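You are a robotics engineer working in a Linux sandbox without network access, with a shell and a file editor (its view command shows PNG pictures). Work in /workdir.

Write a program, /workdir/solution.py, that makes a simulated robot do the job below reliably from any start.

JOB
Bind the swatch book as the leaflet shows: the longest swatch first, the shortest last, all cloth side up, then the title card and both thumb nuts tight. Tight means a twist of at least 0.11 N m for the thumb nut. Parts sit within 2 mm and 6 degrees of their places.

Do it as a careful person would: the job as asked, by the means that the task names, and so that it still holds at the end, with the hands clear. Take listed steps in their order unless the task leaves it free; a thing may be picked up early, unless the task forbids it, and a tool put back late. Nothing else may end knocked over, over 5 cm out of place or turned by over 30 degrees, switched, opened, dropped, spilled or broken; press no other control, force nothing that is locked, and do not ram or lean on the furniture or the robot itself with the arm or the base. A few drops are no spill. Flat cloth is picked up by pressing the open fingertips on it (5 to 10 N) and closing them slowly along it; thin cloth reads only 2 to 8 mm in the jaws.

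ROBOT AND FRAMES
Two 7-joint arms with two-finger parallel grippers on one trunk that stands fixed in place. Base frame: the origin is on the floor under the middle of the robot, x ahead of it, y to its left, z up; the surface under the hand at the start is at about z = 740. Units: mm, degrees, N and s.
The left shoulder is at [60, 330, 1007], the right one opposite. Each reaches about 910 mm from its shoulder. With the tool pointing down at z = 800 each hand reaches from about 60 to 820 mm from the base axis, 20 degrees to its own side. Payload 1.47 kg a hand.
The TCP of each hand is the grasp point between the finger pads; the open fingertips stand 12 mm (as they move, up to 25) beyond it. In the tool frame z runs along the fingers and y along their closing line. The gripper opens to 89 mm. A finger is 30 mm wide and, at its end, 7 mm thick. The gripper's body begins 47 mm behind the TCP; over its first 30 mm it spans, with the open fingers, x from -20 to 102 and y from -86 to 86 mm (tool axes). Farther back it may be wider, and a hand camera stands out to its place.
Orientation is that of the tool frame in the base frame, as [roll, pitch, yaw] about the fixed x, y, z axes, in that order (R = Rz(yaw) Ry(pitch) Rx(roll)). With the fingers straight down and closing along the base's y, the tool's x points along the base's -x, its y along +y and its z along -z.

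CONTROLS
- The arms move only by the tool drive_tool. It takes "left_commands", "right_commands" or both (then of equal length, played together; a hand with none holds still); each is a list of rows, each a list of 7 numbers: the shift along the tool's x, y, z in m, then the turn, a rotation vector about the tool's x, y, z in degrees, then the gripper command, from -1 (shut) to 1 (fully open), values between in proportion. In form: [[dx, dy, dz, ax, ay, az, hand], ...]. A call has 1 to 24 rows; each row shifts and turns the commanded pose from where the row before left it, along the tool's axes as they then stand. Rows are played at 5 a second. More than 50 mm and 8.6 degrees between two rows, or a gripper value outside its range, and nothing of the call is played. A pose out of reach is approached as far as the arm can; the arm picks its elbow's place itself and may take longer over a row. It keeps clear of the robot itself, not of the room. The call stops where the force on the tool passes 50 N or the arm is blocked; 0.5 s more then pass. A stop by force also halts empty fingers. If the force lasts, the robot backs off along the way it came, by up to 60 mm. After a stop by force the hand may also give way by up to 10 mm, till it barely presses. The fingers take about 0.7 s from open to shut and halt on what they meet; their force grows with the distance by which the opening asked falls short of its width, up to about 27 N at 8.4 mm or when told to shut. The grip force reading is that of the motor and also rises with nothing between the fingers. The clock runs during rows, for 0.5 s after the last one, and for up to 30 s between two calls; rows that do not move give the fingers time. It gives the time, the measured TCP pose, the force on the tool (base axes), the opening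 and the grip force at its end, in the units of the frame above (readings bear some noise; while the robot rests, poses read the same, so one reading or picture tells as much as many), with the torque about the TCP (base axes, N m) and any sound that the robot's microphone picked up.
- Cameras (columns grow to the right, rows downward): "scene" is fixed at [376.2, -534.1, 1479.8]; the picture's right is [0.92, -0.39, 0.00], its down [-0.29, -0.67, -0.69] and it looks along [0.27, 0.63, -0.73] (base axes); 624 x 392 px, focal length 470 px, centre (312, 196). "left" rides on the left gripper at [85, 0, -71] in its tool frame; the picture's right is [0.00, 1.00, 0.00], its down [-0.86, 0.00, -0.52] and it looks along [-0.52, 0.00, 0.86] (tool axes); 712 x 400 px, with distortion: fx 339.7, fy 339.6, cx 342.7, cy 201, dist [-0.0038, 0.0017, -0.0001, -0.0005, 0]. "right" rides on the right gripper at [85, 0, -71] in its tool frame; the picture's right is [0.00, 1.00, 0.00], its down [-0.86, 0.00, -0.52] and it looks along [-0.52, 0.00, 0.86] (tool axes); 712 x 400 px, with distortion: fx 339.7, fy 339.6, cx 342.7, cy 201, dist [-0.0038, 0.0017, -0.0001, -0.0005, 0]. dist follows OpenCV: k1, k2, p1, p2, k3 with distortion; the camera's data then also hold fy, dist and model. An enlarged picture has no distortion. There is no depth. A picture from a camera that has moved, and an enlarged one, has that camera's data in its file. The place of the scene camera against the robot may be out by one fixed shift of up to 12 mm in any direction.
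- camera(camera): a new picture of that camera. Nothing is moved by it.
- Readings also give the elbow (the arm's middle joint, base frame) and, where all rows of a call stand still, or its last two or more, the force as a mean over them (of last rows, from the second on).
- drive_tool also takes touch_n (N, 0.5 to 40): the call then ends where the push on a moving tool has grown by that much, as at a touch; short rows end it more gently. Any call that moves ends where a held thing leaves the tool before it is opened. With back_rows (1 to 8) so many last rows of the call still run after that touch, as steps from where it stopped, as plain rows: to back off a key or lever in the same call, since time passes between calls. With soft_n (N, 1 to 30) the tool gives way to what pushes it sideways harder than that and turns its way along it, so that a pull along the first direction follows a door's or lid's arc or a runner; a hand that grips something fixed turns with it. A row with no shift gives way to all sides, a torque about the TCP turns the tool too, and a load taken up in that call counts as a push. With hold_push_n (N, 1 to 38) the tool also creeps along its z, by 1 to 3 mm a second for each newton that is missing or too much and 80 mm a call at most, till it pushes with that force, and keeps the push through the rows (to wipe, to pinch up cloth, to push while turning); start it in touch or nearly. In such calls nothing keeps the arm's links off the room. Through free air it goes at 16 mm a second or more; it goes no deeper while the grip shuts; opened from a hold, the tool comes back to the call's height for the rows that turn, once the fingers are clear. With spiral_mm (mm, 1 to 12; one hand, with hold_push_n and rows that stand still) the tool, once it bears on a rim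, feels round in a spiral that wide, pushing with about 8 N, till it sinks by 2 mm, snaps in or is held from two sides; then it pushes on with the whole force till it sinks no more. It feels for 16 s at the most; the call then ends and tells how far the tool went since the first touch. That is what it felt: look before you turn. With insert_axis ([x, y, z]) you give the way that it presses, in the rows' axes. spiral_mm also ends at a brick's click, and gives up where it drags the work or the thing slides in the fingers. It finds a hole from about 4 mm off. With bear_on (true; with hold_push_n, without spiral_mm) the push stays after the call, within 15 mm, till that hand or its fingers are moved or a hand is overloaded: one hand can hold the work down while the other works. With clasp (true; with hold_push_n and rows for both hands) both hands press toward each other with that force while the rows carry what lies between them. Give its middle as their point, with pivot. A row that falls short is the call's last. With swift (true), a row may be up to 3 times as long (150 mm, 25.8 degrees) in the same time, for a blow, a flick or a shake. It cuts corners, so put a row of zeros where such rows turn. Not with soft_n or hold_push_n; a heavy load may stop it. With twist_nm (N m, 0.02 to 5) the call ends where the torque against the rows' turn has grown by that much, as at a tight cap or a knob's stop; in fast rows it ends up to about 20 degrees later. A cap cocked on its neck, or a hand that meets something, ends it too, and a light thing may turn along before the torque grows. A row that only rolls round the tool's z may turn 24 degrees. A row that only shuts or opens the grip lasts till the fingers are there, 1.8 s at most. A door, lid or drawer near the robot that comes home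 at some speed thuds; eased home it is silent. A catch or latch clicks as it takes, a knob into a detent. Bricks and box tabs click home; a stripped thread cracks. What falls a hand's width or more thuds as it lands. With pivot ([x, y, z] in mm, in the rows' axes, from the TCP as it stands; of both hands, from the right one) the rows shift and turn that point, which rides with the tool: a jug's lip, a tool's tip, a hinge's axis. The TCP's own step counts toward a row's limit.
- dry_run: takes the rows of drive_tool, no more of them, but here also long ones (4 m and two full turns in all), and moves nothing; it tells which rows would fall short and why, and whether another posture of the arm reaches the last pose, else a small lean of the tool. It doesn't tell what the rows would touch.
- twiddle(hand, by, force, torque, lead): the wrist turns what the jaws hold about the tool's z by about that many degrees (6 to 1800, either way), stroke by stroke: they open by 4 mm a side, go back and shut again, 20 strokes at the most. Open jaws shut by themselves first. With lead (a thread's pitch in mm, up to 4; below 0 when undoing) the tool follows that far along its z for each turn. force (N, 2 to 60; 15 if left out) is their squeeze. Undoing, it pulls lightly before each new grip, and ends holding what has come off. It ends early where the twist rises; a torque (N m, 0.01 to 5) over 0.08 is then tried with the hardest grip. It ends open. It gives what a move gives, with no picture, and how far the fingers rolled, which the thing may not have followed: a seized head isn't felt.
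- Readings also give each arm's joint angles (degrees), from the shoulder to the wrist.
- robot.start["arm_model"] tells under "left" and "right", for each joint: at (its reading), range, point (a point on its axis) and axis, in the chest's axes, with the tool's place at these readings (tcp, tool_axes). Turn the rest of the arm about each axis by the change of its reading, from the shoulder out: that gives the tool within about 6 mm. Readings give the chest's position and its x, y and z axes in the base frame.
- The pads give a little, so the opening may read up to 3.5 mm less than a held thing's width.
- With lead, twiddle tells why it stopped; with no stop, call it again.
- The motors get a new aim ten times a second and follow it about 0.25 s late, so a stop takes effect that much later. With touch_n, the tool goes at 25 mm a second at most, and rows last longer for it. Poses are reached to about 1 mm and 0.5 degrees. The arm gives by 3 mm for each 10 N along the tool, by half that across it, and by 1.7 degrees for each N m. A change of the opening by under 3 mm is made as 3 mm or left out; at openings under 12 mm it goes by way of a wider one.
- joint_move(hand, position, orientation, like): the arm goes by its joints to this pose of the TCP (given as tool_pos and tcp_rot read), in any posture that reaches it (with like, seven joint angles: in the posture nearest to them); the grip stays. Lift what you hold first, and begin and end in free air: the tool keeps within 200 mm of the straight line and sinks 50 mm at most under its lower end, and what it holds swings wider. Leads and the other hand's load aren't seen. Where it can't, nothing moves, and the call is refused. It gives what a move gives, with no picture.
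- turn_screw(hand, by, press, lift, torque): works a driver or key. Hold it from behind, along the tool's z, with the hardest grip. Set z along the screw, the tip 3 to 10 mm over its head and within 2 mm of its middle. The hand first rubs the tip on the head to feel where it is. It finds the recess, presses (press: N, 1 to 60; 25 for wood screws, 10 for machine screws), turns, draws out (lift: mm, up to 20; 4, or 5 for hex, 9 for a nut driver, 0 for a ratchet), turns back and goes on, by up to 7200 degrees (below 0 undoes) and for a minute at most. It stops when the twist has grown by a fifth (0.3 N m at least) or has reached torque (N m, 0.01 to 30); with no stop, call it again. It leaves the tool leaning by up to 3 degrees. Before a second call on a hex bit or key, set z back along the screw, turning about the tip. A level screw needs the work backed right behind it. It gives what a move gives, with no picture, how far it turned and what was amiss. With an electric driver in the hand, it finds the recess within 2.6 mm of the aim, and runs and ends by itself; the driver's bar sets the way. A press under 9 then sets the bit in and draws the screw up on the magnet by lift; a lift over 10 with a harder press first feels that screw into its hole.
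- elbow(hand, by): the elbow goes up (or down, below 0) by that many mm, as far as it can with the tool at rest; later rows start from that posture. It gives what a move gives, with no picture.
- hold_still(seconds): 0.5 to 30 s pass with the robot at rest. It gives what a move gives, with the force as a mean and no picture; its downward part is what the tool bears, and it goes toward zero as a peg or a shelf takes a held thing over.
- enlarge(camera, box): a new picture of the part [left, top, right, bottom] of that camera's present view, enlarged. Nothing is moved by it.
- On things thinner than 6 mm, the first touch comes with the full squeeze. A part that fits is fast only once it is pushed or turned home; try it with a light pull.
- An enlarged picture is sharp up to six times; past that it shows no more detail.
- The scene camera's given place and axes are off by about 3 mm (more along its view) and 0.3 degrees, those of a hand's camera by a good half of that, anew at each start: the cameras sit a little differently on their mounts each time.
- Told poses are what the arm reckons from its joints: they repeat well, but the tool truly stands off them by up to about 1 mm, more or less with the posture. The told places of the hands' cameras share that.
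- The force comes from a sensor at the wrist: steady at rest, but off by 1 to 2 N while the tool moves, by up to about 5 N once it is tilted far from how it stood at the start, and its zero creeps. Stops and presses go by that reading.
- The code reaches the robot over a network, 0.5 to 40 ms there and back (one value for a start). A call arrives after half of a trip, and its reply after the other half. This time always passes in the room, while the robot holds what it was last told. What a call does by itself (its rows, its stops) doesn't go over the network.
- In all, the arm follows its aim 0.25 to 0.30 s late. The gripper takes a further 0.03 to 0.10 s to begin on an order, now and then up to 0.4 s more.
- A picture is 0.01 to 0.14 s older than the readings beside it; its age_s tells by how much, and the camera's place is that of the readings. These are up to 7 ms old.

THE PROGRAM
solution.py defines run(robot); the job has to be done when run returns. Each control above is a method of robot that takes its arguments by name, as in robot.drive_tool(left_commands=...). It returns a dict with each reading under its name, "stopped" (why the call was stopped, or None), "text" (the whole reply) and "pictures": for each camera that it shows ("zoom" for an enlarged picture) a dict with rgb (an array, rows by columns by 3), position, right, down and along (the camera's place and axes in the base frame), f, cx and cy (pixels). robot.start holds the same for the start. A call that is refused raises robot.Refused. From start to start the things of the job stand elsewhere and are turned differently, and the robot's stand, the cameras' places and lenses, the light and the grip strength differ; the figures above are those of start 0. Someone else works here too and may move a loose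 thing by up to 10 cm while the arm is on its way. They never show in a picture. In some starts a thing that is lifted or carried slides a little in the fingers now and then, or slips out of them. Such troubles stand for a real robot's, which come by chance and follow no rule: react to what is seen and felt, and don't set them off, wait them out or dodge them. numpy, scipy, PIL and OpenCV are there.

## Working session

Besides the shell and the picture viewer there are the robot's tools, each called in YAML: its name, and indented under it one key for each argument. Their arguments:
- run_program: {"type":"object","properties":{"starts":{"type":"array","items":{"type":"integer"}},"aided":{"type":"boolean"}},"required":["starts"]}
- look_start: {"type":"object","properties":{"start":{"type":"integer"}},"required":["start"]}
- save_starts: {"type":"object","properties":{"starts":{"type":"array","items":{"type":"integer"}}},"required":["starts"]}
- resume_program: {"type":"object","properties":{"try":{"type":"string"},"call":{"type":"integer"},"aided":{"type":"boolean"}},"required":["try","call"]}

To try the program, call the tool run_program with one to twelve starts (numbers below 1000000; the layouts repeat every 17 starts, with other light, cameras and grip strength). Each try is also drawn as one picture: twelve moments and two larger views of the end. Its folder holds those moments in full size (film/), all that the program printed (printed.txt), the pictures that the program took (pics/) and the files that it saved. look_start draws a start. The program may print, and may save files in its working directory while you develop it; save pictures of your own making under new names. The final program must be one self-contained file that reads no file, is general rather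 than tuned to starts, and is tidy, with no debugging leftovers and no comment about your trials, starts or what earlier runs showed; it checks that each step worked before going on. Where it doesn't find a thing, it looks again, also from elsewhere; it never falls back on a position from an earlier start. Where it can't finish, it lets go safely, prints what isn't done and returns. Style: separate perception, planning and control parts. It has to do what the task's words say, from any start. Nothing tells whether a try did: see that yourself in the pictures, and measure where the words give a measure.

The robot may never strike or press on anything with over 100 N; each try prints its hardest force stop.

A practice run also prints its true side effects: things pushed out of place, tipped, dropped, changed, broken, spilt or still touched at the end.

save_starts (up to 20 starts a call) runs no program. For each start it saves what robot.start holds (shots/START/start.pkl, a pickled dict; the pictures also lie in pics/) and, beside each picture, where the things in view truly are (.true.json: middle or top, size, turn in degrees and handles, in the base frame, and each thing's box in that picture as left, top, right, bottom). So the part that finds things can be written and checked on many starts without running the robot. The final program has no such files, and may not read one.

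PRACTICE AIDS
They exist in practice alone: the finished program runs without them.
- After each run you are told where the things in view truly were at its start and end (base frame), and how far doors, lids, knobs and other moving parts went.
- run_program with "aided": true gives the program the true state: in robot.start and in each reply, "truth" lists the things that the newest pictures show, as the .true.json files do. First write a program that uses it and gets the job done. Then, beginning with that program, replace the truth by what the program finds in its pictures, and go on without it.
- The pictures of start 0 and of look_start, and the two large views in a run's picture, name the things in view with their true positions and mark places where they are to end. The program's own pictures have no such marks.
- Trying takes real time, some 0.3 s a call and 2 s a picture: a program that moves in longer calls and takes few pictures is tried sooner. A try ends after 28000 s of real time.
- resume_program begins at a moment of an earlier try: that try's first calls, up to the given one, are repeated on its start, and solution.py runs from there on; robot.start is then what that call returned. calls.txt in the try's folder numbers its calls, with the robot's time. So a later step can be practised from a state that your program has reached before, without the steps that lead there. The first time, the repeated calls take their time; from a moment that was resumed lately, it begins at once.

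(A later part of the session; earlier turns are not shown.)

```bash
cd /workdir && cat src/f_plan.py src/g_control.py
```

```text
# ======================================================================================
# Planning
# ======================================================================================

SHOULDERS = {"left": np.array([60.0, 330.0, 1007.0]), "right": np.array([60.0, -330.0, 1007.0])}
UPPER_ARM, FOREARM, FOREARM_BEND, WRIST_OFFSET, WRIST_TO_TCP = 297.7, 351.2, 12.75, 76.0, 247.0
LOOK_HEIGHT = 55.0           # a thing is looked at from this far over its grip
NEAREST_GROUND = 380.0       # nothing is put down nearer to the robot
RIGHTING_LEAN = 62.0         # the hand's swing that lets a lying nut drop onto its end
ROUTE_STEP, TURN_STEP = 36.0, 8.0
FINGER_GAP = 1.5             # the least room under the fingers where they must not touch
FIRM_DEPTH, BARE_DEPTH = 2.4, 0.5          # how far down a card's sides the fingers should reach, and must
SLIDE_STEP, LONGEST_SLIDE = 9.0, 150.0
PUSH_GAP, PUSH_DEPTH = 5.0, 7.0            # how far behind a thing the fingertips go down, and how far under its top


def leaning(lean, heading=0.0):
    """The tool pointing down, its camera toward the heading, its fingers then swung that way by lean."""
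    return turn(z=heading) @ turn(y=-lean) @ turn(x=180)


def on_corner(lean, width):
    """The tool's pose that has the fingers' lowest corner at the origin."""
    return leaning(lean) @ shift(FINGER_HALF_WIDTH, 0, -tip_reach(width))


def tool_heading(tool):
    """The way that the camera's side of the tool faces, read off the jaws' level closing line."""
    return heading_of(tool[:3, 1]) + 90


def bearing(hand, point):
    return heading_of(point - SHOULDERS[hand])


def wrist_roll(hand, tool):
    return (tool_heading(tool) - bearing(hand, tool[:3, 3]) + 180) % 360 - 180


def strain(hand, tool):
    """What a pose costs the arm: it grows near full stretch, a straight wrist and the end of its roll."""
    axis = tool[:3, 2]
    span = tool[:3, 3] - WRIST_TO_TCP * axis - SHOULDERS[hand]
    along, across = span @ axis, np.linalg.norm(np.cross(span, axis)) - WRIST_OFFSET
    stretch = np.hypot(along, across)
    spare = UPPER_ARM + FOREARM - stretch
    if spare < 8 or stretch < 200:
        return np.inf
    droop = np.degrees(np.arccos((FOREARM ** 2 + stretch ** 2 - UPPER_ARM ** 2) / (2 * FOREARM * stretch)))
    bend = np.degrees(np.arctan2(across, along)) - droop - FOREARM_BEND
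    roll = abs(wrist_roll(hand, tool))
    if bend < 10 or roll > 140:
        return np.inf
    return max(40 - spare, 0) / 10 + max(30 - bend, 0) / 7 + max(roll - 60, 0) / 40


@lru_cache(maxsize=None)
def gripper_points(opening):
    """Points all over the gripper, in the tool frame."""
    points = []
    for low, high in np.vstack([finger_boxes(opening), BODY_BOXES]):
        step = 3 if high[2] > 5 else 8
        grid = np.array(list(product(*(np.linspace(a, b, int((b - a) / step) + 2) for a, b in zip(low, high)))))
        points.append(grid[(np.isclose(grid, low) | np.isclose(grid, high)).any(1)])
    return np.vstack(points)


def room_for_jaws(relief, tool, width, opening, margin):
    """How far jaws that grip a width at this pose, and come or go with their tips as deep, could sink."""
    opened = tool @ shift(z=tip_reach(width) - tip_reach(opening))
    return min(relief.room(carry(pose, gripper_points(round(gap))), margin)
               for pose, gap in ((tool, width), (opened, opening)))


def withdrawn(tool, way):
    """The tool drawn that far up, square to the line on which its jaws close."""
    return shift(*way * unit(UP - tool[:3, 1] * tool[2, 1])) @ tool


@dataclass
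class Grip:
    """One way to take a thing. Of the poses that a round thing may be said to have, pose is the one meant."""
    pose: np.ndarray
    hold: np.ndarray           # the tool's pose in the thing's frame, once the jaws are shut
    width: float
    depth: float               # how far the fingers reach down its side
    least_depth: float
    cost: float
    hand: str = None
    opening: float = None      # of the jaws on their way in
    goal: np.ndarray = None    # the thing's pose where it is to go

    @property
    def tool(self):
        return self.pose @ self.hold


def card_grips(card, depth, least_depth, for_threading):
    """Across the long edges, with the camera toward the holes. For threading, the camera has to see past them.
    A card with one edge on the ground is better taken askew, by jaws more level than it lies."""
    farthest, roll = -card.rectangle[0] - 4, np.degrees(np.arcsin(card.pose[2, 1]))
    if for_threading:
        styles = product(range(0, 43, 6), np.arange(14, min(farthest, 62) + 1, 4))
        askews, best, tolerance = {np.clip(roll, -5, 5)}, min(farthest - 4, 45), 20
    else:
        styles = [*product((0, 10, 24, 36), np.linspace(farthest, -2, int(farthest / 10))),
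                  (0, farthest + 11), (0, farthest + 22)]
        askews, best, tolerance = {np.clip(roll, -most, most) for most in (0, 10, 22)}, farthest / 2 - 8, 40
    for (lean, behind), askew in product(styles, askews):
        edge = carry(turn(x=abs(askew)), (0, CARD_WIDTH / 2, 0))
        hold = shift(-behind) @ turn(x=-askew) @ shift(z=-depth - edge[2]) @ on_corner(lean, 2 * edge[1])
        yield Grip(card.pose, hold, 2 * edge[1], depth, least_depth,
                   abs(lean - 10) / 12 + abs(behind - best) / tolerance + abs(askew) / 15)


def turning_hold():
    """The tool's pose in the frame of a nut that it turns."""
    return shift(-FINGER_HALF_WIDTH, 0, NUT_HEIGHT / 2 - 10) @ on_corner(0, 2 * NUT_RADIUS)


def nut_grips(nut, for_turning):
    """Across the knurling. A nut that is to be turned has to lie on the tool's axis."""
    width, middle = 2 * NUT_RADIUS, nut.pose[:3, 3]
    if not nut.upright:
        for side in () if for_turning else (0, 180):
            pose = level_pose(middle, heading_of(nut.pose[:3, 2]) + side) @ turn(y=90)
            hold = turn(y=-90) @ shift(-5, 0, 1 - NUT_RADIUS) @ on_corner(0, width)
            yield Grip(pose, hold, width, 2 * NUT_RADIUS - 1, NUT_RADIUS + 3, 0)
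        return
    styles = [(0, 15, 10)] if for_turning else [(0, 15, 11), (0, 7, 11), (0, 23, 11), (15, 6, 12), (25, 5, 12),
                                                (35, 5, 12), (42, 4, 12)]
    for (lean, behind, depth), heading in product(styles, range(0, 360, 10)):
        hold = shift(-behind, 0, NUT_HEIGHT / 2 - depth) @ on_corner(lean, width)
        least = depth - (1.5 if for_turning else 6 if lean == 0 else 4)
        yield Grip(level_pose(middle, heading), hold, width, depth, least, lean / 20 + (lean == 0 and behind != 15))


def choose_grip(grips, goals, relief, hand_at_work, hands=HANDS):
    """The cheapest grip with which one hand reaches the thing and one of its goals, given as (cost, pose);
    None if there is none. Without goals it only has to reach the thing."""
    options, ends = [], {}
    for grip, hand in product(grips, hands):
        key = hand, grip.hold.tobytes()
        if key not in ends:
            ends[key] = min(((strain(hand, goal @ grip.hold) + cost, goal) for cost, goal in goals),
                            key=lambda end: end[0], default=(np.inf, None)) if goals is not None else (0, None)
        cost = grip.cost + ends[key][0] + (hand != hand_at_work)
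        if np.isfinite(cost):
            cost += max(strain(hand, grip.tool), strain(hand, raised(grip.tool, LOOK_HEIGHT)))
            options.append(replace(grip, hand=hand, goal=ends[key][1], cost=cost))
    best = None
    for grip in sorted((grip for grip in options if np.isfinite(grip.cost)), key=lambda grip: grip.cost):
        if best and grip.cost >= best.cost:
            break
        for spare, margin, penalty in ((14, 4, 0.0), (10, 3, 1.0), (8, 2, 2.5), (6, 1, 5.0)):
            lost = max(-room_for_jaws(relief, grip.tool, grip.width, grip.width + spare, margin), 0)
            cost = grip.cost + penalty + lost * (1 + 4 * abs(grip.tool[2, 0]))      # shallow grips need level tips
            if grip.depth - lost >= grip.least_depth and (not best or cost < best.cost):
                best = replace(grip, cost=cost, opening=grip.width + spare, depth=grip.depth - lost,
                               hold=inverse(grip.pose) @ withdrawn(grip.tool, lost))
            if not lost:
                break
    return best


def free_places(scene, relief, thing):
    """Level, empty places to put a thing down, from where one hand can take it on to the posts: (cost, pose)."""
    def cost_of(pose):
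        onward = min(sum(strain(hand, at @ shift(-20, 0, 20) @ leaning(lean)) for at in (pose, scene.book)) + lean / 5
                     for hand, lean in product(HANDS, (0, 15, 30) if is_card else (0,)))
        return onward + distance(pose, thing.pose) / 150

    is_card = isinstance(thing, Card)
    outline = underside(thing.box, 6) * (1, 1.3, 0) if is_card else np.vstack([ring(22), ring(10)])
    places = []
    for x, y, heading in product(range(-330, 71, 20), range(-550, 551, 25), (0, 90, -90) if is_card else (0,)):
        pose = scene.book @ level_pose((x, y, 0), heading)
        pose[2, 3] = scene.ground(pose[:3, 3])
        around = carry(pose, outline)
        if around[:, 0].min() > NEAREST_GROUND and relief.room(around, 10) > -1 \
                and relief.under(around).min() > pose[2, 3] - 1:
            places.append((cost_of(pose), pose))
    places = sorted((place for place in places if np.isfinite(place[0])), key=lambda place: place[0])[:60]
    if is_card:
        goals = [(cost + 3, raised(pose, CARD_THICKNESS)) for cost, pose in places]
        if relief.room(carry(thing.home, underside(thing.box)), 1) > -1 and np.isfinite(cost_of(thing.home)):
            goals.append((cost_of(thing.home), thing.home))
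        return goals
    if thing.upright:
        return [(cost, pose @ shift(z=NUT_HEIGHT / 2) @ turn(z=heading))
                for (cost, pose), heading in product(places, (-45, 0, 45))]
    return [(cost, pose @ shift(z=10) @ turn(z=heading) @ turn(y=90 - RIGHTING_LEAN))
            for (cost, pose), heading in product(places, (-90, -60, 60, 90))]


@dataclass
class Slide:
    """One way to slide a thing along: by pushing its side with the fingertips, or else by pressing on it."""
    tool: np.ndarray           # the pose toward which the tool feels down
    opening: float
    way: np.ndarray            # of the tool
    presses: bool
    cost: float
    hand: str = None
    end: np.ndarray = None     # the thing's pose afterwards


def slide_poses(thing, step, relief):
    """The poses through which a thing passes when it is slid along step by step, until it meets something."""
    points, pose = box_points(thing.box), thing.pose
    for _ in range(int(LONGEST_SLIDE / SLIDE_STEP)):
        slack = min(relief.room(carry(pose, points), -1), 0) - 1
        blocked = any(relief.room(carry(pose, points) + share * step, -1) < slack for share in (0.33, 0.67, 1))
        pose = shift(*step) @ pose
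        if blocked or carry(pose, thing.box.mean(0))[0] < NEAREST_GROUND:
            return
        pose = relief.rested(pose, thing.box, -1) if isinstance(thing, Card) else pose
        yield pose


def pushes(thing, end, relief):
    """The fingertips go down behind the thing, as deep as they find room on all their way."""
    way = (end - thing.pose)[:3, 3] * (1, 1, 0)
    ahead, aside = unit(way), np.cross(UP, unit(way))
    points, middle = box_points(thing.box, 2), carry(thing.pose, thing.box.mean(0))
    along, across = (carry(thing.pose, points) - middle) @ ahead, (carry(thing.pose, points) - middle) @ aside
    for offset, opening, lean, quarter in product((0, 7, -7, 14, -14), (14, 0), (0, 15, 30), range(4)):
        contact = points[(along < along.min() + 3) & (abs(across - offset) < 4)]
        posture = leaning(lean, heading_of(ahead) + 90 * quarter)
        gripper = carry(posture, gripper_points(opening))
        tips = gripper[gripper[:, 2] < gripper[:, 2].min() + 10]
        if not len(contact) or (lean and quarter != 2):
            continue
        top = min(carry(pose, contact)[:, 2].max() for pose in (thing.pose, end))
        place = middle + offset * aside + (along.min() - PUSH_GAP - (tips @ ahead).max()) * ahead
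        place[2] = top - PUSH_DEPTH - tips[:, 2].min()
        run = way + PUSH_GAP * ahead
        rooms = [relief.room(gripper + place + share * run, 2) for share in np.linspace(0, 1, 16)]
        sink = min(rooms[0] if min(rooms) > rooms[0] - 0.5 else min(rooms) - FINGER_GAP, 0)
        if PUSH_DEPTH + sink >= FIRM_DEPTH:
            tool = shift(*place + (sink - 1.5 * (sink == rooms[0])) * UP) @ posture
            yield Slide(tool, opening, run, False, abs(offset) / 5 + (opening == 0) + lean / 15 - sink / 3)


def presses(thing, end, relief):
    """The shut fingertips on its middle take along a thing that lies flat, but not surely."""
    top = carry(thing.pose, thing.box.mean(0)) + UP * np.ptp(thing.box[:, 2]) / 2
    for lean, heading in product((0, 15, 30), (0, -45, 45)) if thing.pose[2, 2] > 0.99 else ():
        tool = shift(*top) @ turn(z=heading) @ on_corner(lean, 0) @ shift(-FINGER_HALF_WIDTH * (lean == 0))
        if relief.room(carry(tool, gripper_points(0)), 2) > -2:
            yield Slide(raised(tool, -PUSH_DEPTH), 0, (end - thing.pose)[:3, 3] * (1, 1, 0), True, 25 + lean / 15)


def choose_slide(thing, grip_at, relief, hand_at_work, tried):
    """Where the jaws find no room: the cheapest slide to a pose at which grip_at(pose) finds a grip; None if
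    there is none. The ways in tried have failed."""
    best = Slide(None, 0, None, False, np.inf)
    for twelfth in sorted(range(12), key=lambda twelfth: twelfth % 3):
        step = carry(turn(z=heading_of(thing.pose[:3, 0]) + 30 * twelfth), (SLIDE_STEP, 0, 0))
        kinds = (presses,) if twelfth % 3 and isinstance(thing, Card) else (pushes, presses)
        if any(angle_between(step, way) < 20 for way in tried) or (best.cost < 25 and pushes not in kinds):
            continue
        had_grip = False
        for count, end in enumerate(slide_poses(thing, step, relief)):
            if count / 2 >= best.cost:
                break
            grip = grip_at(end)
            for kind, hand in product(kinds if grip else (), HANDS):
                for slide in kind(thing, end, relief):
                    cost = (slide.cost + count / 2 + grip.cost / 3 + 3 * (not had_grip) + (hand != hand_at_work)
                            + max(strain(hand, tool) for tool in (slide.tool, shift(*slide.way) @ slide.tool)))
                    best = replace(slide, cost=cost, hand=hand, end=end) if cost < best.cost else best
            had_grip = bool(grip)
    return best if best.hand else None


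def close_to(tool, other):
    return distance(tool, other) < 25 and np.linalg.norm(rotation_vector(inverse(tool) @ other)) < 20


def in_sight(tool, point):
    return angle_between(carry(inverse(tool), point) - CAMERA_PLACE, CAMERA_SIGHT) < 24


def viewpoint(spot, height, hand_at_work, relief=None, hands=HANDS):
    """The hand and tool pose from which to look at a spot, with the camera that far over it."""
    options = []
    for hand, lean, share in product(hands, (0, 10, 20, 30, 40, 50), (0, 0.5, 1)):
        posture = leaning(lean, share * bearing(hand, spot))
        sight = posture[:3, :3] @ CAMERA_SIGHT
        tool = shift(*spot + sight * height / sight[2]) @ posture @ shift(*-CAMERA_PLACE)
        if not relief or relief.room(carry(tool, gripper_points(round(OPEN))), 12) > 15:
            options.append((strain(hand, tool) + abs(lean - 22) / 15 + share + 1.5 * (hand != hand_at_work), hand, tool))
    cost, hand, tool = min(options, key=lambda option: option[0], default=(np.inf, None, None))
    return (hand, tool) if np.isfinite(cost) else None


def steps(start, end, stride):
    """Poses from start to end, that far apart at most and no more than one row's turn."""
    rotation, way = rotation_vector(inverse(start) @ end), end[:3, 3] - start[:3, 3]
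    count = int(np.ceil(max(np.linalg.norm(way) / stride, np.linalg.norm(rotation) / TURN_STEP) - 1e-3))
    return [shift(*share * way) @ start @ turn(*share * rotation) for share in np.arange(1, count + 1) / max(count, 1)]


def route(hand, start, end, relief, load, clearance, lowest):
    """Waypoints that keep the load, given as points in the tool frame, that clear over the relief and not
    under the height lowest. They draw back toward the robot where that spares a climb."""
    def drawn_back(way):
        limit = max(start[0, 3], end[0, 3]) - way
        turns = [start, *(shift(x=min(limit - pose[0, 3], 0)) @ pose for pose in (start, end)), end]
        rolls = [wrist_roll(hand, pose) for pose in turns[1:3]]
        if abs(rolls[0] - rolls[1]) > 120:
            middle = (turns[1][:3, 3] + turns[2][:3, 3]) / 2
            turns.insert(2, shift(*middle) @ leaning(0, bearing(hand, middle) + np.mean(rolls)))
        poses = [start]
        for a, b in pairwise(turns):
            poses += steps(a, raised(b, a[2, 3] - b[2, 3]), ROUTE_STEP)
        least = []
        for pose in poses:
            points = carry(pose, load)
            room = min(points[:, 2].min() - lowest, relief.room(points, 8) - clearance if relief else np.inf)
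            least.append(pose[2, 3] - room)
        least = ndimage.maximum_filter1d(least, 3, mode="nearest")
        heights = np.minimum(np.maximum.accumulate(least), np.maximum.accumulate(least[::-1])[::-1])
        if np.isfinite(lowest):
            heights = np.maximum(heights, np.linspace(start[2, 3], end[2, 3], len(poses)))
        return [raised(pose, height - pose[2, 3]) for pose, height in zip(poses, heights)] + [end]

    def cost(poses):
        base = min(start[2, 3], end[2, 3])
        return sum(distance(a, b) * (1 + (b[2, 3] - base) / 25) for a, b in pairwise([start] + poses))

    return min((drawn_back(way) for way in (0, 30, 60, 90, 140, 200)), key=cost)
# ======================================================================================
# Control
# ======================================================================================

class Mishap(Exception):
    """A step didn't work; it may be tried again."""


class Arm:
    """One arm with its gripper and camera."""
    ROWS_PER_CALL, ROLL_PER_ROW, BUMP = 24, 22.0, 8.0
    EASY_POSTURE = [0.0, 15.0, 0.0, 115.0, 0.0, 50.0, 0.0]

    def __init__(self, robot, hand):
        self.robot, self.hand = robot, hand
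        self.readings = robot.start
        self.opening = OPEN            # the one last asked for
        self.camera_places = []
        picture = robot.start["pictures"][hand]
        self.camera_axes = np.array([picture["right"], picture["down"], picture["along"]]) @ self.tool[:3, :3]
        self.lens, self.picture_size = picture, np.array(np.shape(picture["rgb"])[1::-1])

    def reading(self, name):
        return self.readings[f"{self.hand}_{name}"]

    @property
    def tool(self):
        pose = shift(*self.reading("tool_pos"))
        pose[:3, :3] = Rotation.from_euler("xyz", self.reading("tcp_rot"), degrees=True).as_matrix()
        return pose

    @property
    def width(self):
        return self.reading("width")

    def row(self, step=np.eye(4)):
        return [*map(float, step[:3, 3] / 1000), *map(float, rotation_vector(step)), 2 * self.opening / OPEN - 1]

    def play(self, rows, **options):
        """Plays the rows and tells whether they were stopped."""
        for first in range(0, len(rows), self.ROWS_PER_CALL):
            commands = {f"{self.hand}_commands": rows[first:first + self.ROWS_PER_CALL]}
            self.readings = self.robot.drive_tool(**commands, **options)
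            if self.readings["stopped"]:
                return True
        return False

    def rows_through(self, waypoints, stride):
        poses = [self.tool]
        for end in waypoints:
            poses += steps(poses[-1], end, stride)
        return [self.row(inverse(a) @ b) for a, b in pairwise(poses)]

    def move(self, *waypoints, stride=45.0):
        """Through free air. A long way may end a little off, which a second move makes good."""
        for way in (waypoints, waypoints[-1:]):
            if self.play(self.rows_through(way, stride) + [self.row()]):
                lost = "left the tool" in self.readings["stopped"]
                raise Mishap(f"the {self.hand} hand " + ("lost its load" if lost else "was stopped on its way"))
            if np.linalg.norm(self.reading("force")) > self.BUMP:
                self.play(self.rows_through([raised(self.tool, 25)], 12))
                raise Mishap(f"the {self.hand} hand met something on its way")
            if distance(self.tool, waypoints[-1]) < 4:
                return
        raise Mishap(f"the {self.hand} hand fell short of its aim")

    def feel(self, end, force, stride=2.5):
        """Slowly toward end; tells whether it was stopped on the way."""
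        return self.play(self.rows_through([end], stride) + [self.row()], touch_n=force)

    def drag(self, way, push):
        """Sideways while the tool keeps pushing."""
        self.play([self.row()] * 2 + self.rows_through([shift(*way) @ self.tool], 5.0), hold_push_n=push)

    def ease(self):
        """A tool that presses on something stands off its aim: it is drawn up until it is free."""
        for _ in range(3):
            if np.linalg.norm(self.reading("force")) > 1.5:
                self.play(self.rows_through([raised(self.tool, 8)], 8) + [self.row()])

    def settle(self, end, point, tolerance):
        """Moves to end until a point that rides with the tool stands within tolerance of its place there."""
        for _ in range(5):
            miss = carry(self.tool, point) - carry(end, point)
            if np.linalg.norm(miss * (1, 1, 0.4)) < tolerance and abs(rotation_vector(self.tool @ inverse(end))[2]) < 0.4:
                break
            self.move(end, stride=20)

    def set_jaws(self, opening):
        self.opening = opening
        self.play([self.row()] * 2)

    def run_down(self, pitch, torque):
        """Turns what stands between the jaws down its thread; tells whether it came to bear that torque."""
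        for _ in range(5):
            self.readings = self.robot.twiddle(hand=self.hand, by=1800, lead=pitch, torque=torque)
            self.opening = self.width
            if self.readings["stopped"]:
                return "torque asked" in self.readings["stopped"]
        return False

    def unwind(self):
        """Rolls the wrist to the middle of its range, which brings the camera to the far side."""
        model = self.robot.start["arm_model"][self.hand]
        angle = -self.reading("joint angles")[6] * np.sign(np.dot(model["axis"][6], model["tool_axes"][2]))
        count = int(abs(angle) / self.ROLL_PER_ROW) + 1
        self.play([self.row(turn(z=angle / count))] * count)

    @property
    def twisted(self):
        """Whether the upper arm has rolled over, so that the shoulder would soon reach its end."""
        return abs(self.reading("joint angles")[2]) > 90

    def untwist(self):
        with suppress(self.robot.Refused):
            self.readings = self.robot.joint_move(hand=self.hand, position=self.reading("tool_pos"),
                                                  orientation=self.reading("tcp_rot"), like=self.EASY_POSTURE)

    @property
    def camera_place(self):
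        return np.median(self.camera_places, axis=0) if self.camera_places else CAMERA_PLACE

    def look(self):
        """A whole picture. The first ones also show, by the fingers, where the camera sits."""
        picture = self.robot.camera(camera=self.hand)["pictures"][self.hand]
        if len(self.camera_places) < 5 and self.width > OPEN - 1:
            place = locate_camera(picture, self.tool, self.width)
            self.camera_places += [] if place is None else [place]
        return View(picture, self.tool, self.camera_place, self.width)

    def look_closely(self, points):
        """An enlarged picture that holds the points."""
        local = (carry(inverse(self.tool), points) - self.camera_place) @ self.camera_axes.T
        pixels = local[:, :2] / local[:, 2:] * self.lens["f"] + (self.lens["cx"], self.lens["cy"])
        size = self.picture_size * np.clip((np.ptp(pixels, axis=0) / self.picture_size).max(), 1 / 6, 1)
        low = np.clip((pixels.min(0) + pixels.max(0) - size) / 2, 0, self.picture_size - size)
        reply = self.robot.enlarge(camera=self.hand, box=[int(edge) for edge in (*low, *(low + size))])
        return View(reply["pictures"]["zoom"], self.tool, self.camera_place, self.width)
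```

```bash
cd /workdir && cat src/h_job.py
```

```text
# ======================================================================================
# The job
# ======================================================================================

PARKING = {"left": (330, 500, 1000), "right": (330, -500, 1000)}
TABLE_SPOTS = ((620, 190), (620, -50), (620, 430), (470, 190), (470, -200))     # in the base frame
BOOK_SPOTS = ((-70, 0), (-70, 100), (-70, -100), (-170, 0), (30, 0))            # in the book's frame
BOARD_SPOTS = ((-50, 0), (-50, 290), (80, 120), (80, -220), (-50, -290))
FURTHER_SPOTS = ((-130, -190), (-50, -520), (-250, -450), (-250, -150), (-250, 150), (-130, 190), (-50, 520),
                 (-250, 450), (80, 400), (80, -450))
TAIL_SPOTS = ((-60, 0, 0), (-30, 70, 0), (-90, -70, 0))                         # in a card's frame
SURVEY_HEIGHT, TRAVEL_HEIGHT = 310.0, 75.0     # of the camera and of the empty hand over the table
IN_JAWS, ON_STACK = (3, 0.3, 5, 2, 5, 1), (1, 1, 4, 1.5, 2, 2)                  # how loosely a card's pose is known
CLEARANCE = 14.0
TOUCH = 6.0
TIGHT = 0.15
TRIES = 12


class Unfinished(Exception):
    """The job can't be brought to its end."""


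class Workplace:
    """Both arms and what they have seen. One arm works at a time; the other waits aside."""

    def __init__(self, robot):
        self.scene = Scene()
        self.arms = {hand: Arm(robot, hand) for hand in HANDS}
        self.arm = None
        self.held = self.grip = self.last_nut_spot = None
        self.slides = []                       # those that were tried: (from where, which way)

    # ---- getting about

    def prepare(self):
        for self.arm in reversed(self.arms.values()):
            self.arm.unwind()
            self.park()

    def park(self):
        self.go(shift(*PARKING[self.arm.hand]) @ leaning(0))
        if self.arm.twisted:
            self.arm.untwist()

    def relief(self, *without):
        return Relief(self.scene, (self.held, *without), berth=FINGER_GAP) if self.scene.leaflet is not None else None

    def travel(self, hand, tool):
        if hand != self.arm.hand or (self.arm.twisted and not self.held):
            self.park()
            self.arm = self.arms[hand]
        self.go(tool)

    def go(self, tool):
        """An empty hand opens wide and travels high; a loaded one stays low, so that a fall is short."""
        if self.held:
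            load = np.vstack([gripper_points(round(self.grip.width)),
                              carry(inverse(self.grip.hold), box_points(self.held.box))])
            lowest = -np.inf
        else:
            self.arm.opening, load, lowest = OPEN, gripper_points(round(OPEN)), self.scene.table + TRAVEL_HEIGHT
        self.arm.move(*route(self.arm.hand, self.arm.tool, tool, self.relief(), load, CLEARANCE, lowest))

    # ---- looking

    def views(self, spots, height=SURVEY_HEIGHT, hands=HANDS):
        """Pictures from over those of the spots that a hand can look at."""
        for spot in spots:
            place = viewpoint(np.array([*spot[:2], self.scene.table]), height, self.arm.hand, self.relief(), hands)
            if place:
                self.travel(*place)
                yield self.arm.look()

    def around_book(self, spots):
        return [carry(self.scene.book, (*spot, 0)) for spot in spots]

    def sight_posts(self, view, search, places=HOLE_PLACES, height_known=True):
        """Takes the book's pose anew from its posts; tells whether they showed."""
        loose = (3, 3, 0.01 if height_known else 3, 0.01, 0.01, 2 if len(places) > 1 else 0.01)
        pose = locate(view, lambda *at: post_edges(*at, places), self.scene.book, search, loose, 0.5)
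        if pose is not None:
            self.scene.set_book(pose)
        return pose is not None

    def find_the_book(self, spots):
        """Finds the book by its rails and then, from close by, by its posts; tells whether it did."""
        scene = self.scene
        known = scene.book is not None
        for view in self.views(spots):
            pose = find_book(view, scene.table)
            if pose is None and known:
                pose = locate(view, rail_edges, scene.book, 2, (1, 1, 0.2, 0.1, 0.1, 0.5), 0.55)
            if pose is None:
                continue
            if known and scene.on_posts(pose, 4):
                return True
            scene.set_book(pose)
            tool = scene.book @ shift(-30, 0, 50) @ leaning(10)
            self.travel(min(HANDS, key=lambda hand: strain(hand, tool) + (hand != self.arm.hand)), tool)
            view = self.arm.look_closely(carry(scene.book, box_of((-20, -38, 20, 38), -10, 0)))
            if self.sight_posts(view, 9, height_known=known) or known:
                return True
        return False

    def survey(self):
        scene = self.scene
        if not self.find_the_book(TABLE_SPOTS):
            raise Unfinished("the book's back and its posts were not found")
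        scene.table = scene.book[2, 3] - POST_HEIGHT - BACK_THICKNESS - BOARD_THICKNESS
        views = list(self.views(self.around_book(BOARD_SPOTS)))
        scene.leaflet = find_leaflet(views, scene.book, scene.table)
        for view in views:
            scene.take_in_cards(view)
        for view in views:
            scene.take_in_nuts(view)
        if not self.search(lambda: all(card.sharpness for card in scene.cards), self.around_book(FURTHER_SPOTS)):
            raise Unfinished(f"{next(card for card in scene.cards if not card.sharpness).name} was not found")
        scene.note_blocks()

    def take_in(self, view):
        self.scene.take_in_cards(view)
        self.scene.take_in_nuts(view)

    def search(self, found, spots):
        """Looks at one spot after another until found() holds, and at each unmeasured swatch from above."""
        scene, views = self.scene, self.views(spots)
        while not found():
            if scene.strangers and not all(card.sharpness for card in scene.cards):
                stranger = scene.strangers[0]
                for view in self.views(carry(stranger.pose, TAIL_SPOTS), 0.85 * SURVEY_HEIGHT):
                    self.take_in(view)
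                    if stranger not in scene.strangers:
                        break
                else:
                    scene.strangers.remove(stranger)
                    scene.unmeasured.append(stranger)
                continue
            view = next(views, None)
            if view is None:
                return False
            self.take_in(view)
        return True

    def spots_from(self, point):
        """Where to seek a thing that was last at a point: there, around it, then everywhere."""
        everywhere = self.around_book(BOARD_SPOTS + FURTHER_SPOTS)
        return [point, *(point + ring(110, count=4)), *sorted(everywhere, key=lambda p: np.linalg.norm(p - point))]

    def confirm(self, thing, view):
        """Takes the pose of a thing anew from close by, and notes what lies around it."""
        if isinstance(thing, Card):
            pose = locate(view, thing.edges, thing.pose, 9, (4, 4, 5, 6, 6, 4), 0.75)
        else:
            pose = locate_nut(view, thing.pose[:3, 3], 9)
        if pose is None:
            self.scene.lose(thing)
            self.take_in(view)
            raise Mishap(f"{thing.name} is no longer where it was")
        thing.pose, thing.sharpness = untilted(pose, UP, 1.5), np.inf
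        self.take_in(view)
        if isinstance(thing, Card):
            thing.pose = self.scene.settled(view, thing)

    # ---- taking and putting down

    def approach(self, thing, plan):
        """Brings a hand over a thing. plan() gives a grip or None; it is asked again after each look."""
        grip = plan()
        for _ in range(3):
            if grip and in_sight(raised(grip.tool, LOOK_HEIGHT), thing.pose[:3, 3]):
                self.travel(grip.hand, raised(grip.tool, LOOK_HEIGHT))
                view = self.arm.look()
            else:
                view = next(self.views([thing.pose[:3, 3]], 0.55 * SURVEY_HEIGHT, [grip.hand] if grip else HANDS), None)
            if view:
                self.confirm(thing, view)
            looked_for, grip = grip, plan()
            if not grip or (looked_for and grip.hand == looked_for.hand):
                break
        return grip

    def slide(self, thing, slide):
        self.slides.append((thing.pose, slide.way))
        self.travel(slide.hand, raised(slide.tool, 50))
        arm = self.arm
        arm.set_jaws(slide.opening)
        arm.move(raised(slide.tool, 2 * PUSH_DEPTH))
        arm.feel(slide.tool, TOUCH / 2, 1.5)
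        if slide.presses:
            arm.drag(slide.way, TOUCH)
        else:
            arm.feel(shift(*slide.way) @ arm.tool, TOUCH, 5.0)
            arm.feel(shift(*-2 * unit(slide.way)) @ arm.tool, TOUCH)
        arm.ease()
        arm.move(raised(arm.tool, 40))
        thing.pose, thing.sharpness = slide.end, FAINT

    def pick_up(self, thing, grip):
        """Feels down beside the thing, to firm ground if the grip reaches that far, and shuts the jaws."""
        if grip.hand != self.arm.hand or not close_to(self.arm.tool, raised(grip.tool, LOOK_HEIGHT)):
            self.travel(grip.hand, raised(grip.tool, LOOK_HEIGHT))
        arm, tool = self.arm, grip.tool
        fingers = carry(tool, gripper_points(round(grip.opening)))
        room, ground = (self.relief(*without).room(fingers, 0) for without in ([thing], self.scene.loose))
        stretch = tip_reach(grip.width) - tip_reach(grip.opening)
        above = withdrawn(tool, grip.depth + 3)
        arm.opening = grip.opening
        arm.move(raised(above, max(arm.tool[2, 3] - above[2, 3] - 10, 0)), above)
        arm.settle(above, np.zeros(3), 1.2)
        touched = arm.feel(withdrawn(tool, -ground - 1) if ground < stretch + 0.7 and ground <= room else tool, TOUCH)
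        if touched and arm.tool[2, 3] - tool[2, 3] + stretch > grip.depth - grip.least_depth + 1.5:
            self.scene.lose(thing)
            raise Mishap(f"the fingers met something beside {thing.name}")
        arm.set_jaws(0)
        hold = inverse(grip.pose) @ raised(tool, arm.tool[2, 3] - tool[2, 3])
        self.held, self.grip = thing, replace(grip, hold=hold)
        if not self.still_held():
            raise Mishap(f"the jaws missed {thing.name}")
        arm.ease()

    def still_held(self):
        return abs(self.arm.width - self.grip.width) < 4

    def held_pose(self):
        return self.arm.tool @ inverse(self.grip.hold)

    def let_go(self):
        """Opens the jaws a little and draws the hand straight up."""
        self.held.pose, self.held = self.held_pose(), None
        self.arm.set_jaws(self.grip.opening)
        self.arm.move(raised(self.arm.tool, 40))

    def lowest_tool(self, pose):
        """The tool's pose that brings the held thing to a pose, or as near over it as the fingers fit."""
        tool = pose @ self.grip.hold
        room = room_for_jaws(self.relief(), tool, self.grip.width, self.grip.opening, 2)
        return raised(tool, max(FINGER_GAP - room, 0))

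    def put_down(self, pose):
        thing, tool = self.held, self.lowest_tool(pose)
        self.travel(self.arm.hand, raised(tool, CLEARANCE))
        self.arm.feel(raised(tool, -1), TOUCH / 2)
        self.let_go()
        thing.pose, thing.sharpness = pose if isinstance(thing, Card) else level_pose(pose[:3, 3]), FAINT

    def free_hand(self):
        """What the hand still holds goes to a free place, or else back to where it was taken."""
        if self.held and self.still_held():
            places = free_places(self.scene, self.relief(), self.held) + [(99, self.grip.pose)]
            with suppress(Mishap):
                self.put_down(min(places, key=lambda at: at[0] + strain(self.arm.hand, at[1] @ self.grip.hold))[1])
        if self.held:
            self.scene.lose(self.held)
            self.let_go()

    def recover(self):
        """After a mishap the hand is freed, and the book is checked for having shifted."""
        self.free_hand()
        self.find_the_book(self.around_book(BOOK_SPOTS))


class Binder(Workplace):
    """The steps of the job."""

    def persist(self, step, *arguments):
        for attempt in range(TRIES):
            try:
                if attempt:
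                    self.recover()
                return step(*arguments)
            except Mishap as mishap:
                print(f"Trying again: {mishap}.")
                last = mishap
        raise Unfinished(str(last))

    def take_or_shift(self, thing, goal=None):
        """Takes a thing with a grip that reaches the goal, and tells so. Where there is none, it sets the thing
        down at a free place or slides it to where the jaws find room."""
        def grip_for(goals, pose, relief, final=False, least_depth=FIRM_DEPTH):
            there, depth = replace(thing, pose=pose), min(9.0, -self.scene.stack_top - 4)
            grips = card_grips(there, depth, least_depth, final) if isinstance(thing, Card) else nut_grips(there, final)
            return choose_grip(grips, goals, relief, self.arm.hand)

        def plan():
            relief = self.relief(thing)
            direct = goal is not None and grip_for([(0, goal)], thing.pose, relief, final=True)
            return direct or grip_for(free_places(self.scene, relief, thing), thing.pose, relief)

        grip = self.approach(thing, plan)
        if not grip:
            relief = self.relief(thing)
            places = free_places(self.scene, relief, thing)
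            tried = [way for start, way in self.slides if distance(start, thing.pose) < SLIDE_STEP / 2]
            slide = choose_slide(thing, lambda pose: grip_for(places, pose, relief), relief, self.arm.hand, tried)
            if slide:
                self.slide(thing, slide)
                return False
            grip = grip_for(places, thing.pose, relief, least_depth=BARE_DEPTH)
        if not grip:
            raise Mishap(f"there is no room to take {thing.name}")
        self.pick_up(thing, grip)
        if grip.goal is not goal:
            self.put_down(grip.goal)
        return grip.goal is goal

    def fetch(self, thing, goal):
        """Gets a thing into a hand that reaches the goal, after clearing away what would be in its way."""
        for _ in range(6):
            obstacle = self.scene.obstacle_to(thing)
            if obstacle:
                self.take_or_shift(obstacle)
            elif self.take_or_shift(thing, goal):
                return
        raise Mishap(f"no hand brings {thing.name} to the posts")

    # ---- cards

    def bind(self, card):
        scene = self.scene
        if card.sharpness or not self.fell_onto_posts(card):
            self.seek(card)
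            self.fetch(card, scene.book @ shift(-15))
            if not any(self.thread(card) for _ in range(3)):
                raise Mishap(f"{card.name} would not go onto the posts")
            self.let_go()
        seat = scene.next_seat
        pose = self.sight_card(card.stacked_edges, seat, ON_STACK)
        if pose is not None and scene.on_posts(pose, 4) and 1.5 < pose[2, 3] - seat[2, 3] < 1 - scene.stack_top:
            self.press_home(seat)
            pose = self.sight_card(card.stacked_edges, seat, ON_STACK)
        if pose is not None and 1.2 < abs(carry(inverse(seat) @ pose, card.box.mean(0))[1]) < 8:
            self.square(card, seat)
            pose = self.sight_card(card.stacked_edges, seat, ON_STACK)
        if pose is None or not scene.on_posts(pose, 4) or abs(pose[2, 3] - seat[2, 3]) > 2:
            scene.lose(card)
            raise Mishap(f"{card.name} doesn't lie on the stack")
        card.pose = level_pose(seat[:3, 3], heading_of(pose[:3, 0]))
        scene.cards.remove(card)
        scene.bound.append(card)

    def fell_onto_posts(self, card):
        scene = self.scene
        if not scene.on_posts(card.pose, 20):
            return False
        self.travel(*viewpoint(scene.book[:3, 3], 120, self.arm.hand, self.relief()))
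        pose = self.sight_card(card.stacked_edges, scene.next_seat, ON_STACK)
        return pose is not None and scene.on_posts(pose, 2.5) and -1.5 < (pose - scene.next_seat)[2, 3]

    def seek(self, card):
        if not self.search(lambda: card.sharpness, self.spots_from(carry(card.pose, (-40, 0, 0)))):
            if len(self.scene.unmeasured) != 1 or card.is_title:
                raise Unfinished(f"{card.name} was not found")
            card.pose, card.sharpness = self.scene.unmeasured.pop().pose, FAINT

    def sight_card(self, model, guess, loose):
        view = self.arm.look_closely(carry(guess, box_of((-42, -38, 20, 38), 0, 0)))
        return locate(view, model, guess, 3, loose, 0.45)

    def press_home(self, seat):
        """Presses a card that hangs on the posts down, with the shut fingertips between them."""
        arm, lookout = self.arm, self.arm.tool
        tools = [seat @ shift(-2) @ on_corner(lean, 0) for lean in (10, 20, 30, 40)]
        tool = min(tools, key=lambda tool: strain(arm.hand, tool))
        over_tips = raised(tool, self.scene.book[2, 3] - seat[2, 3] + 8)
        arm.set_jaws(0)
        arm.move(raised(over_tips, 10), over_tips)
        arm.feel(raised(tool, -5), 2 * TOUCH)
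        arm.move(over_tips, lookout)

    def square(self, card, seat):
        """Shuts the jaws once on the sides of a card that lies askew on the posts."""
        arm, lookout, relief = self.arm, self.arm.tool, self.relief(card)
        grips = card_grips(replace(card, pose=seat), CARD_THICKNESS + 1, 2.0, True)
        grip = choose_grip(grips, None, relief, arm.hand, [arm.hand])
        if grip:
            arm.opening = grip.opening
            arm.move(raised(grip.tool, 30))
            arm.settle(raised(grip.tool, 8), np.zeros(3), 0.5)
            arm.feel(grip.tool, TOUCH)
            arm.set_jaws(0)
            arm.set_jaws(grip.opening)
            arm.move(raised(grip.tool, 30), lookout)

    def thread(self, card):
        """Lowers the held card over both posts; tells whether they came through its holes."""
        scene, arm, grip = self.scene, self.arm, self.grip
        self.travel(arm.hand, scene.book @ shift(-28, 0, 12) @ grip.hold)
        view = arm.look_closely(carry(scene.book, box_of((-70, -36, 10, 36), -6, 12)))
        pose = locate(view, card.edges, self.held_pose(), 8, IN_JAWS, 0.5)
        if pose is None or not self.still_held():
            raise Mishap(f"{card.name} doesn't show in the jaws")
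        if not self.sight_posts(view, 5):
            raise Mishap("the posts don't show")
        grip.hold = inverse(untilted(pose, self.held_pose()[:3, 2], 1.5)) @ arm.tool
        over_tips = scene.book @ shift(z=CARD_THICKNESS + 4) @ grip.hold
        arm.move(raised(over_tips, 5))
        arm.settle(over_tips, inverse(grip.hold)[:3, 3], 0.6)
        arm.feel(self.lowest_tool(scene.next_seat), 2 * TOUCH)
        if not self.still_held():
            raise Mishap(f"{card.name} slipped out of the jaws")
        pose = self.sight_card(card.edges, self.held_pose(), IN_JAWS)
        return pose is not None and scene.on_posts(pose, 4) and pose[2, 3] < scene.book[2, 3] - 0.5

    # ---- nuts

    def close(self, y):
        """Puts a nut on the post at y, unless it has one, and turns it tight."""
        scene = self.scene
        scene.tight_posts.discard(y)
        if y in scene.closed_posts:
            self.reach_for_nut(y)
        else:
            post = carry(scene.book, (0, y, 0))
            self.search(lambda: len(scene.nuts + scene.closed_posts) > 1, self.spots_from(self.last_nut_spot))
            if not scene.nuts:
                raise Unfinished(f"{Nut.name} was not found")
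            nut = min(scene.nuts, key=lambda nut: np.linalg.norm(nut.pose[:3, 3] - post))
            try:
                self.fetch(nut, scene.book @ shift(0, y, NUT_HEIGHT / 2))
                self.set_on_post(nut, y)
            finally:
                self.last_nut_spot = (self.held_pose() if self.held else nut.pose)[:3, 3]
        bears = self.arm.run_down(THREAD_PITCH, TIGHT)
        self.arm.move(raised(self.arm.tool, 30))
        self.arm.unwind()
        pose = self.sight_nut(y)
        if not bears or carry(inverse(scene.book), pose[:3, 3])[2] > scene.stack_top + NUT_HEIGHT / 2 + 3:
            raise Mishap(f"{Nut.name} isn't tight yet")
        scene.tight_posts.add(y)

    def set_on_post(self, nut, y):
        """Lowers the held nut until it bears on the post's tip."""
        scene, arm, grip = self.scene, self.arm, self.grip
        self.travel(arm.hand, scene.book @ shift(-24, y, NUT_HEIGHT / 2 + 9) @ grip.hold)
        view = arm.look_closely(carry(scene.book, box_of((-36, y - 14, 6, y + 14), -6, 23)))
        pose = locate(view, Nut.edges, self.held_pose(), 5, (2, 0.3, 2, 0.5, 6, 0.1), 0.4)
        if pose is None or not self.still_held():
            raise Mishap(f"{nut.name} doesn't show in the jaws")
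        in_tool = inverse(arm.tool) @ pose
        grip.hold = inverse(untilted(pose, UP, 3)) @ arm.tool
        if abs(in_tool[0, 3]) > 1.6 or angle_between(in_tool[:3, 2], -UP) > 6:
            raise Mishap(f"{nut.name} sits askew in the jaws")
        if not self.sight_posts(view, 4, (y,)):
            raise Mishap("the post doesn't show")
        on_tip = scene.book @ shift(0, y, NUT_HEIGHT / 2) @ turn(x=180) @ shift(*-in_tool[:3, 3])
        arm.settle(raised(on_tip, 3), in_tool[:3, 3], 0.5)
        if not arm.feel(raised(on_tip, -7), TOUCH / 2, 1.0) or not self.still_held():
            raise Mishap(f"{nut.name} doesn't bear on the post")
        scene.nuts.remove(nut)
        scene.closed_posts.append(y)
        self.held = None

    def sight_nut(self, y):
        """The pose of the nut on the post at y: it lies where the line of sight passes the post."""
        scene = self.scene
        seat = scene.book @ shift(0, y, scene.stack_top + NUT_HEIGHT / 2)
        tool = raised(seat, 55) @ leaning(0)
        self.travel(min(HANDS, key=lambda hand: strain(hand, tool) + (hand != self.arm.hand)), tool)
        view = self.arm.look_closely(carry(seat, Nut.box * 1.6))
        pose = locate(view, Nut.edges, raised(seat, 2), 4, (0.05, 0.7, 4, 2, 2, 0.1), 0.5)
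        if pose is None:
            scene.closed_posts.remove(y)
            self.last_nut_spot = seat[:3, 3]
            raise Mishap(f"{Nut.name} doesn't sit on its post")
        return pose

    def reach_for_nut(self, y):
        """Brings the open jaws around a nut that is on its post."""
        middle = self.sight_nut(y)[:3, 3]
        tool = level_pose(middle, heading_of(self.scene.book[:3, 0])) @ turning_hold()
        self.arm.opening = 2 * NUT_RADIUS + 9
        self.arm.move(raised(tool, 14))
        self.arm.settle(raised(tool, 14), np.zeros(3), 0.5)
        if self.arm.feel(tool, TOUCH):
            raise Mishap(f"the fingers met something beside {Nut.name}")

    # ---- the whole

    def work(self):
        self.prepare()
        self.survey()
        for card in list(self.scene.cards):
            self.persist(self.bind, card)
        self.last_nut_spot = self.scene.book[:3, 3]
        for y in (*HOLE_PLACES, HOLE_PLACES[0]):       # the second nut may take load off the first
            self.persist(self.close, y)
        self.park()

    def give_up(self):
        """Puts down what is held and draws the hand back."""
        for step in (self.free_hand, self.park):
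            with suppress(Mishap, self.arm.robot.Refused):
                step()

    def left_to_do(self):
        loose = [side for side, y in zip(("right", "left"), HOLE_PLACES) if y not in self.scene.tight_posts]
        return [f"bind {card.name}" for card in self.scene.cards] + [f"make the {side} nut tight" for side in loose]


def run(robot):
    binder = Binder(robot)
    try:
        binder.work()
        print("The book is bound and both nuts are tight.")
    except (Unfinished, Mishap, robot.Refused) as trouble:
        binder.give_up()
        print(f"Not done, because {trouble}. Left to do: {', '.join(binder.left_to_do())}.")
```

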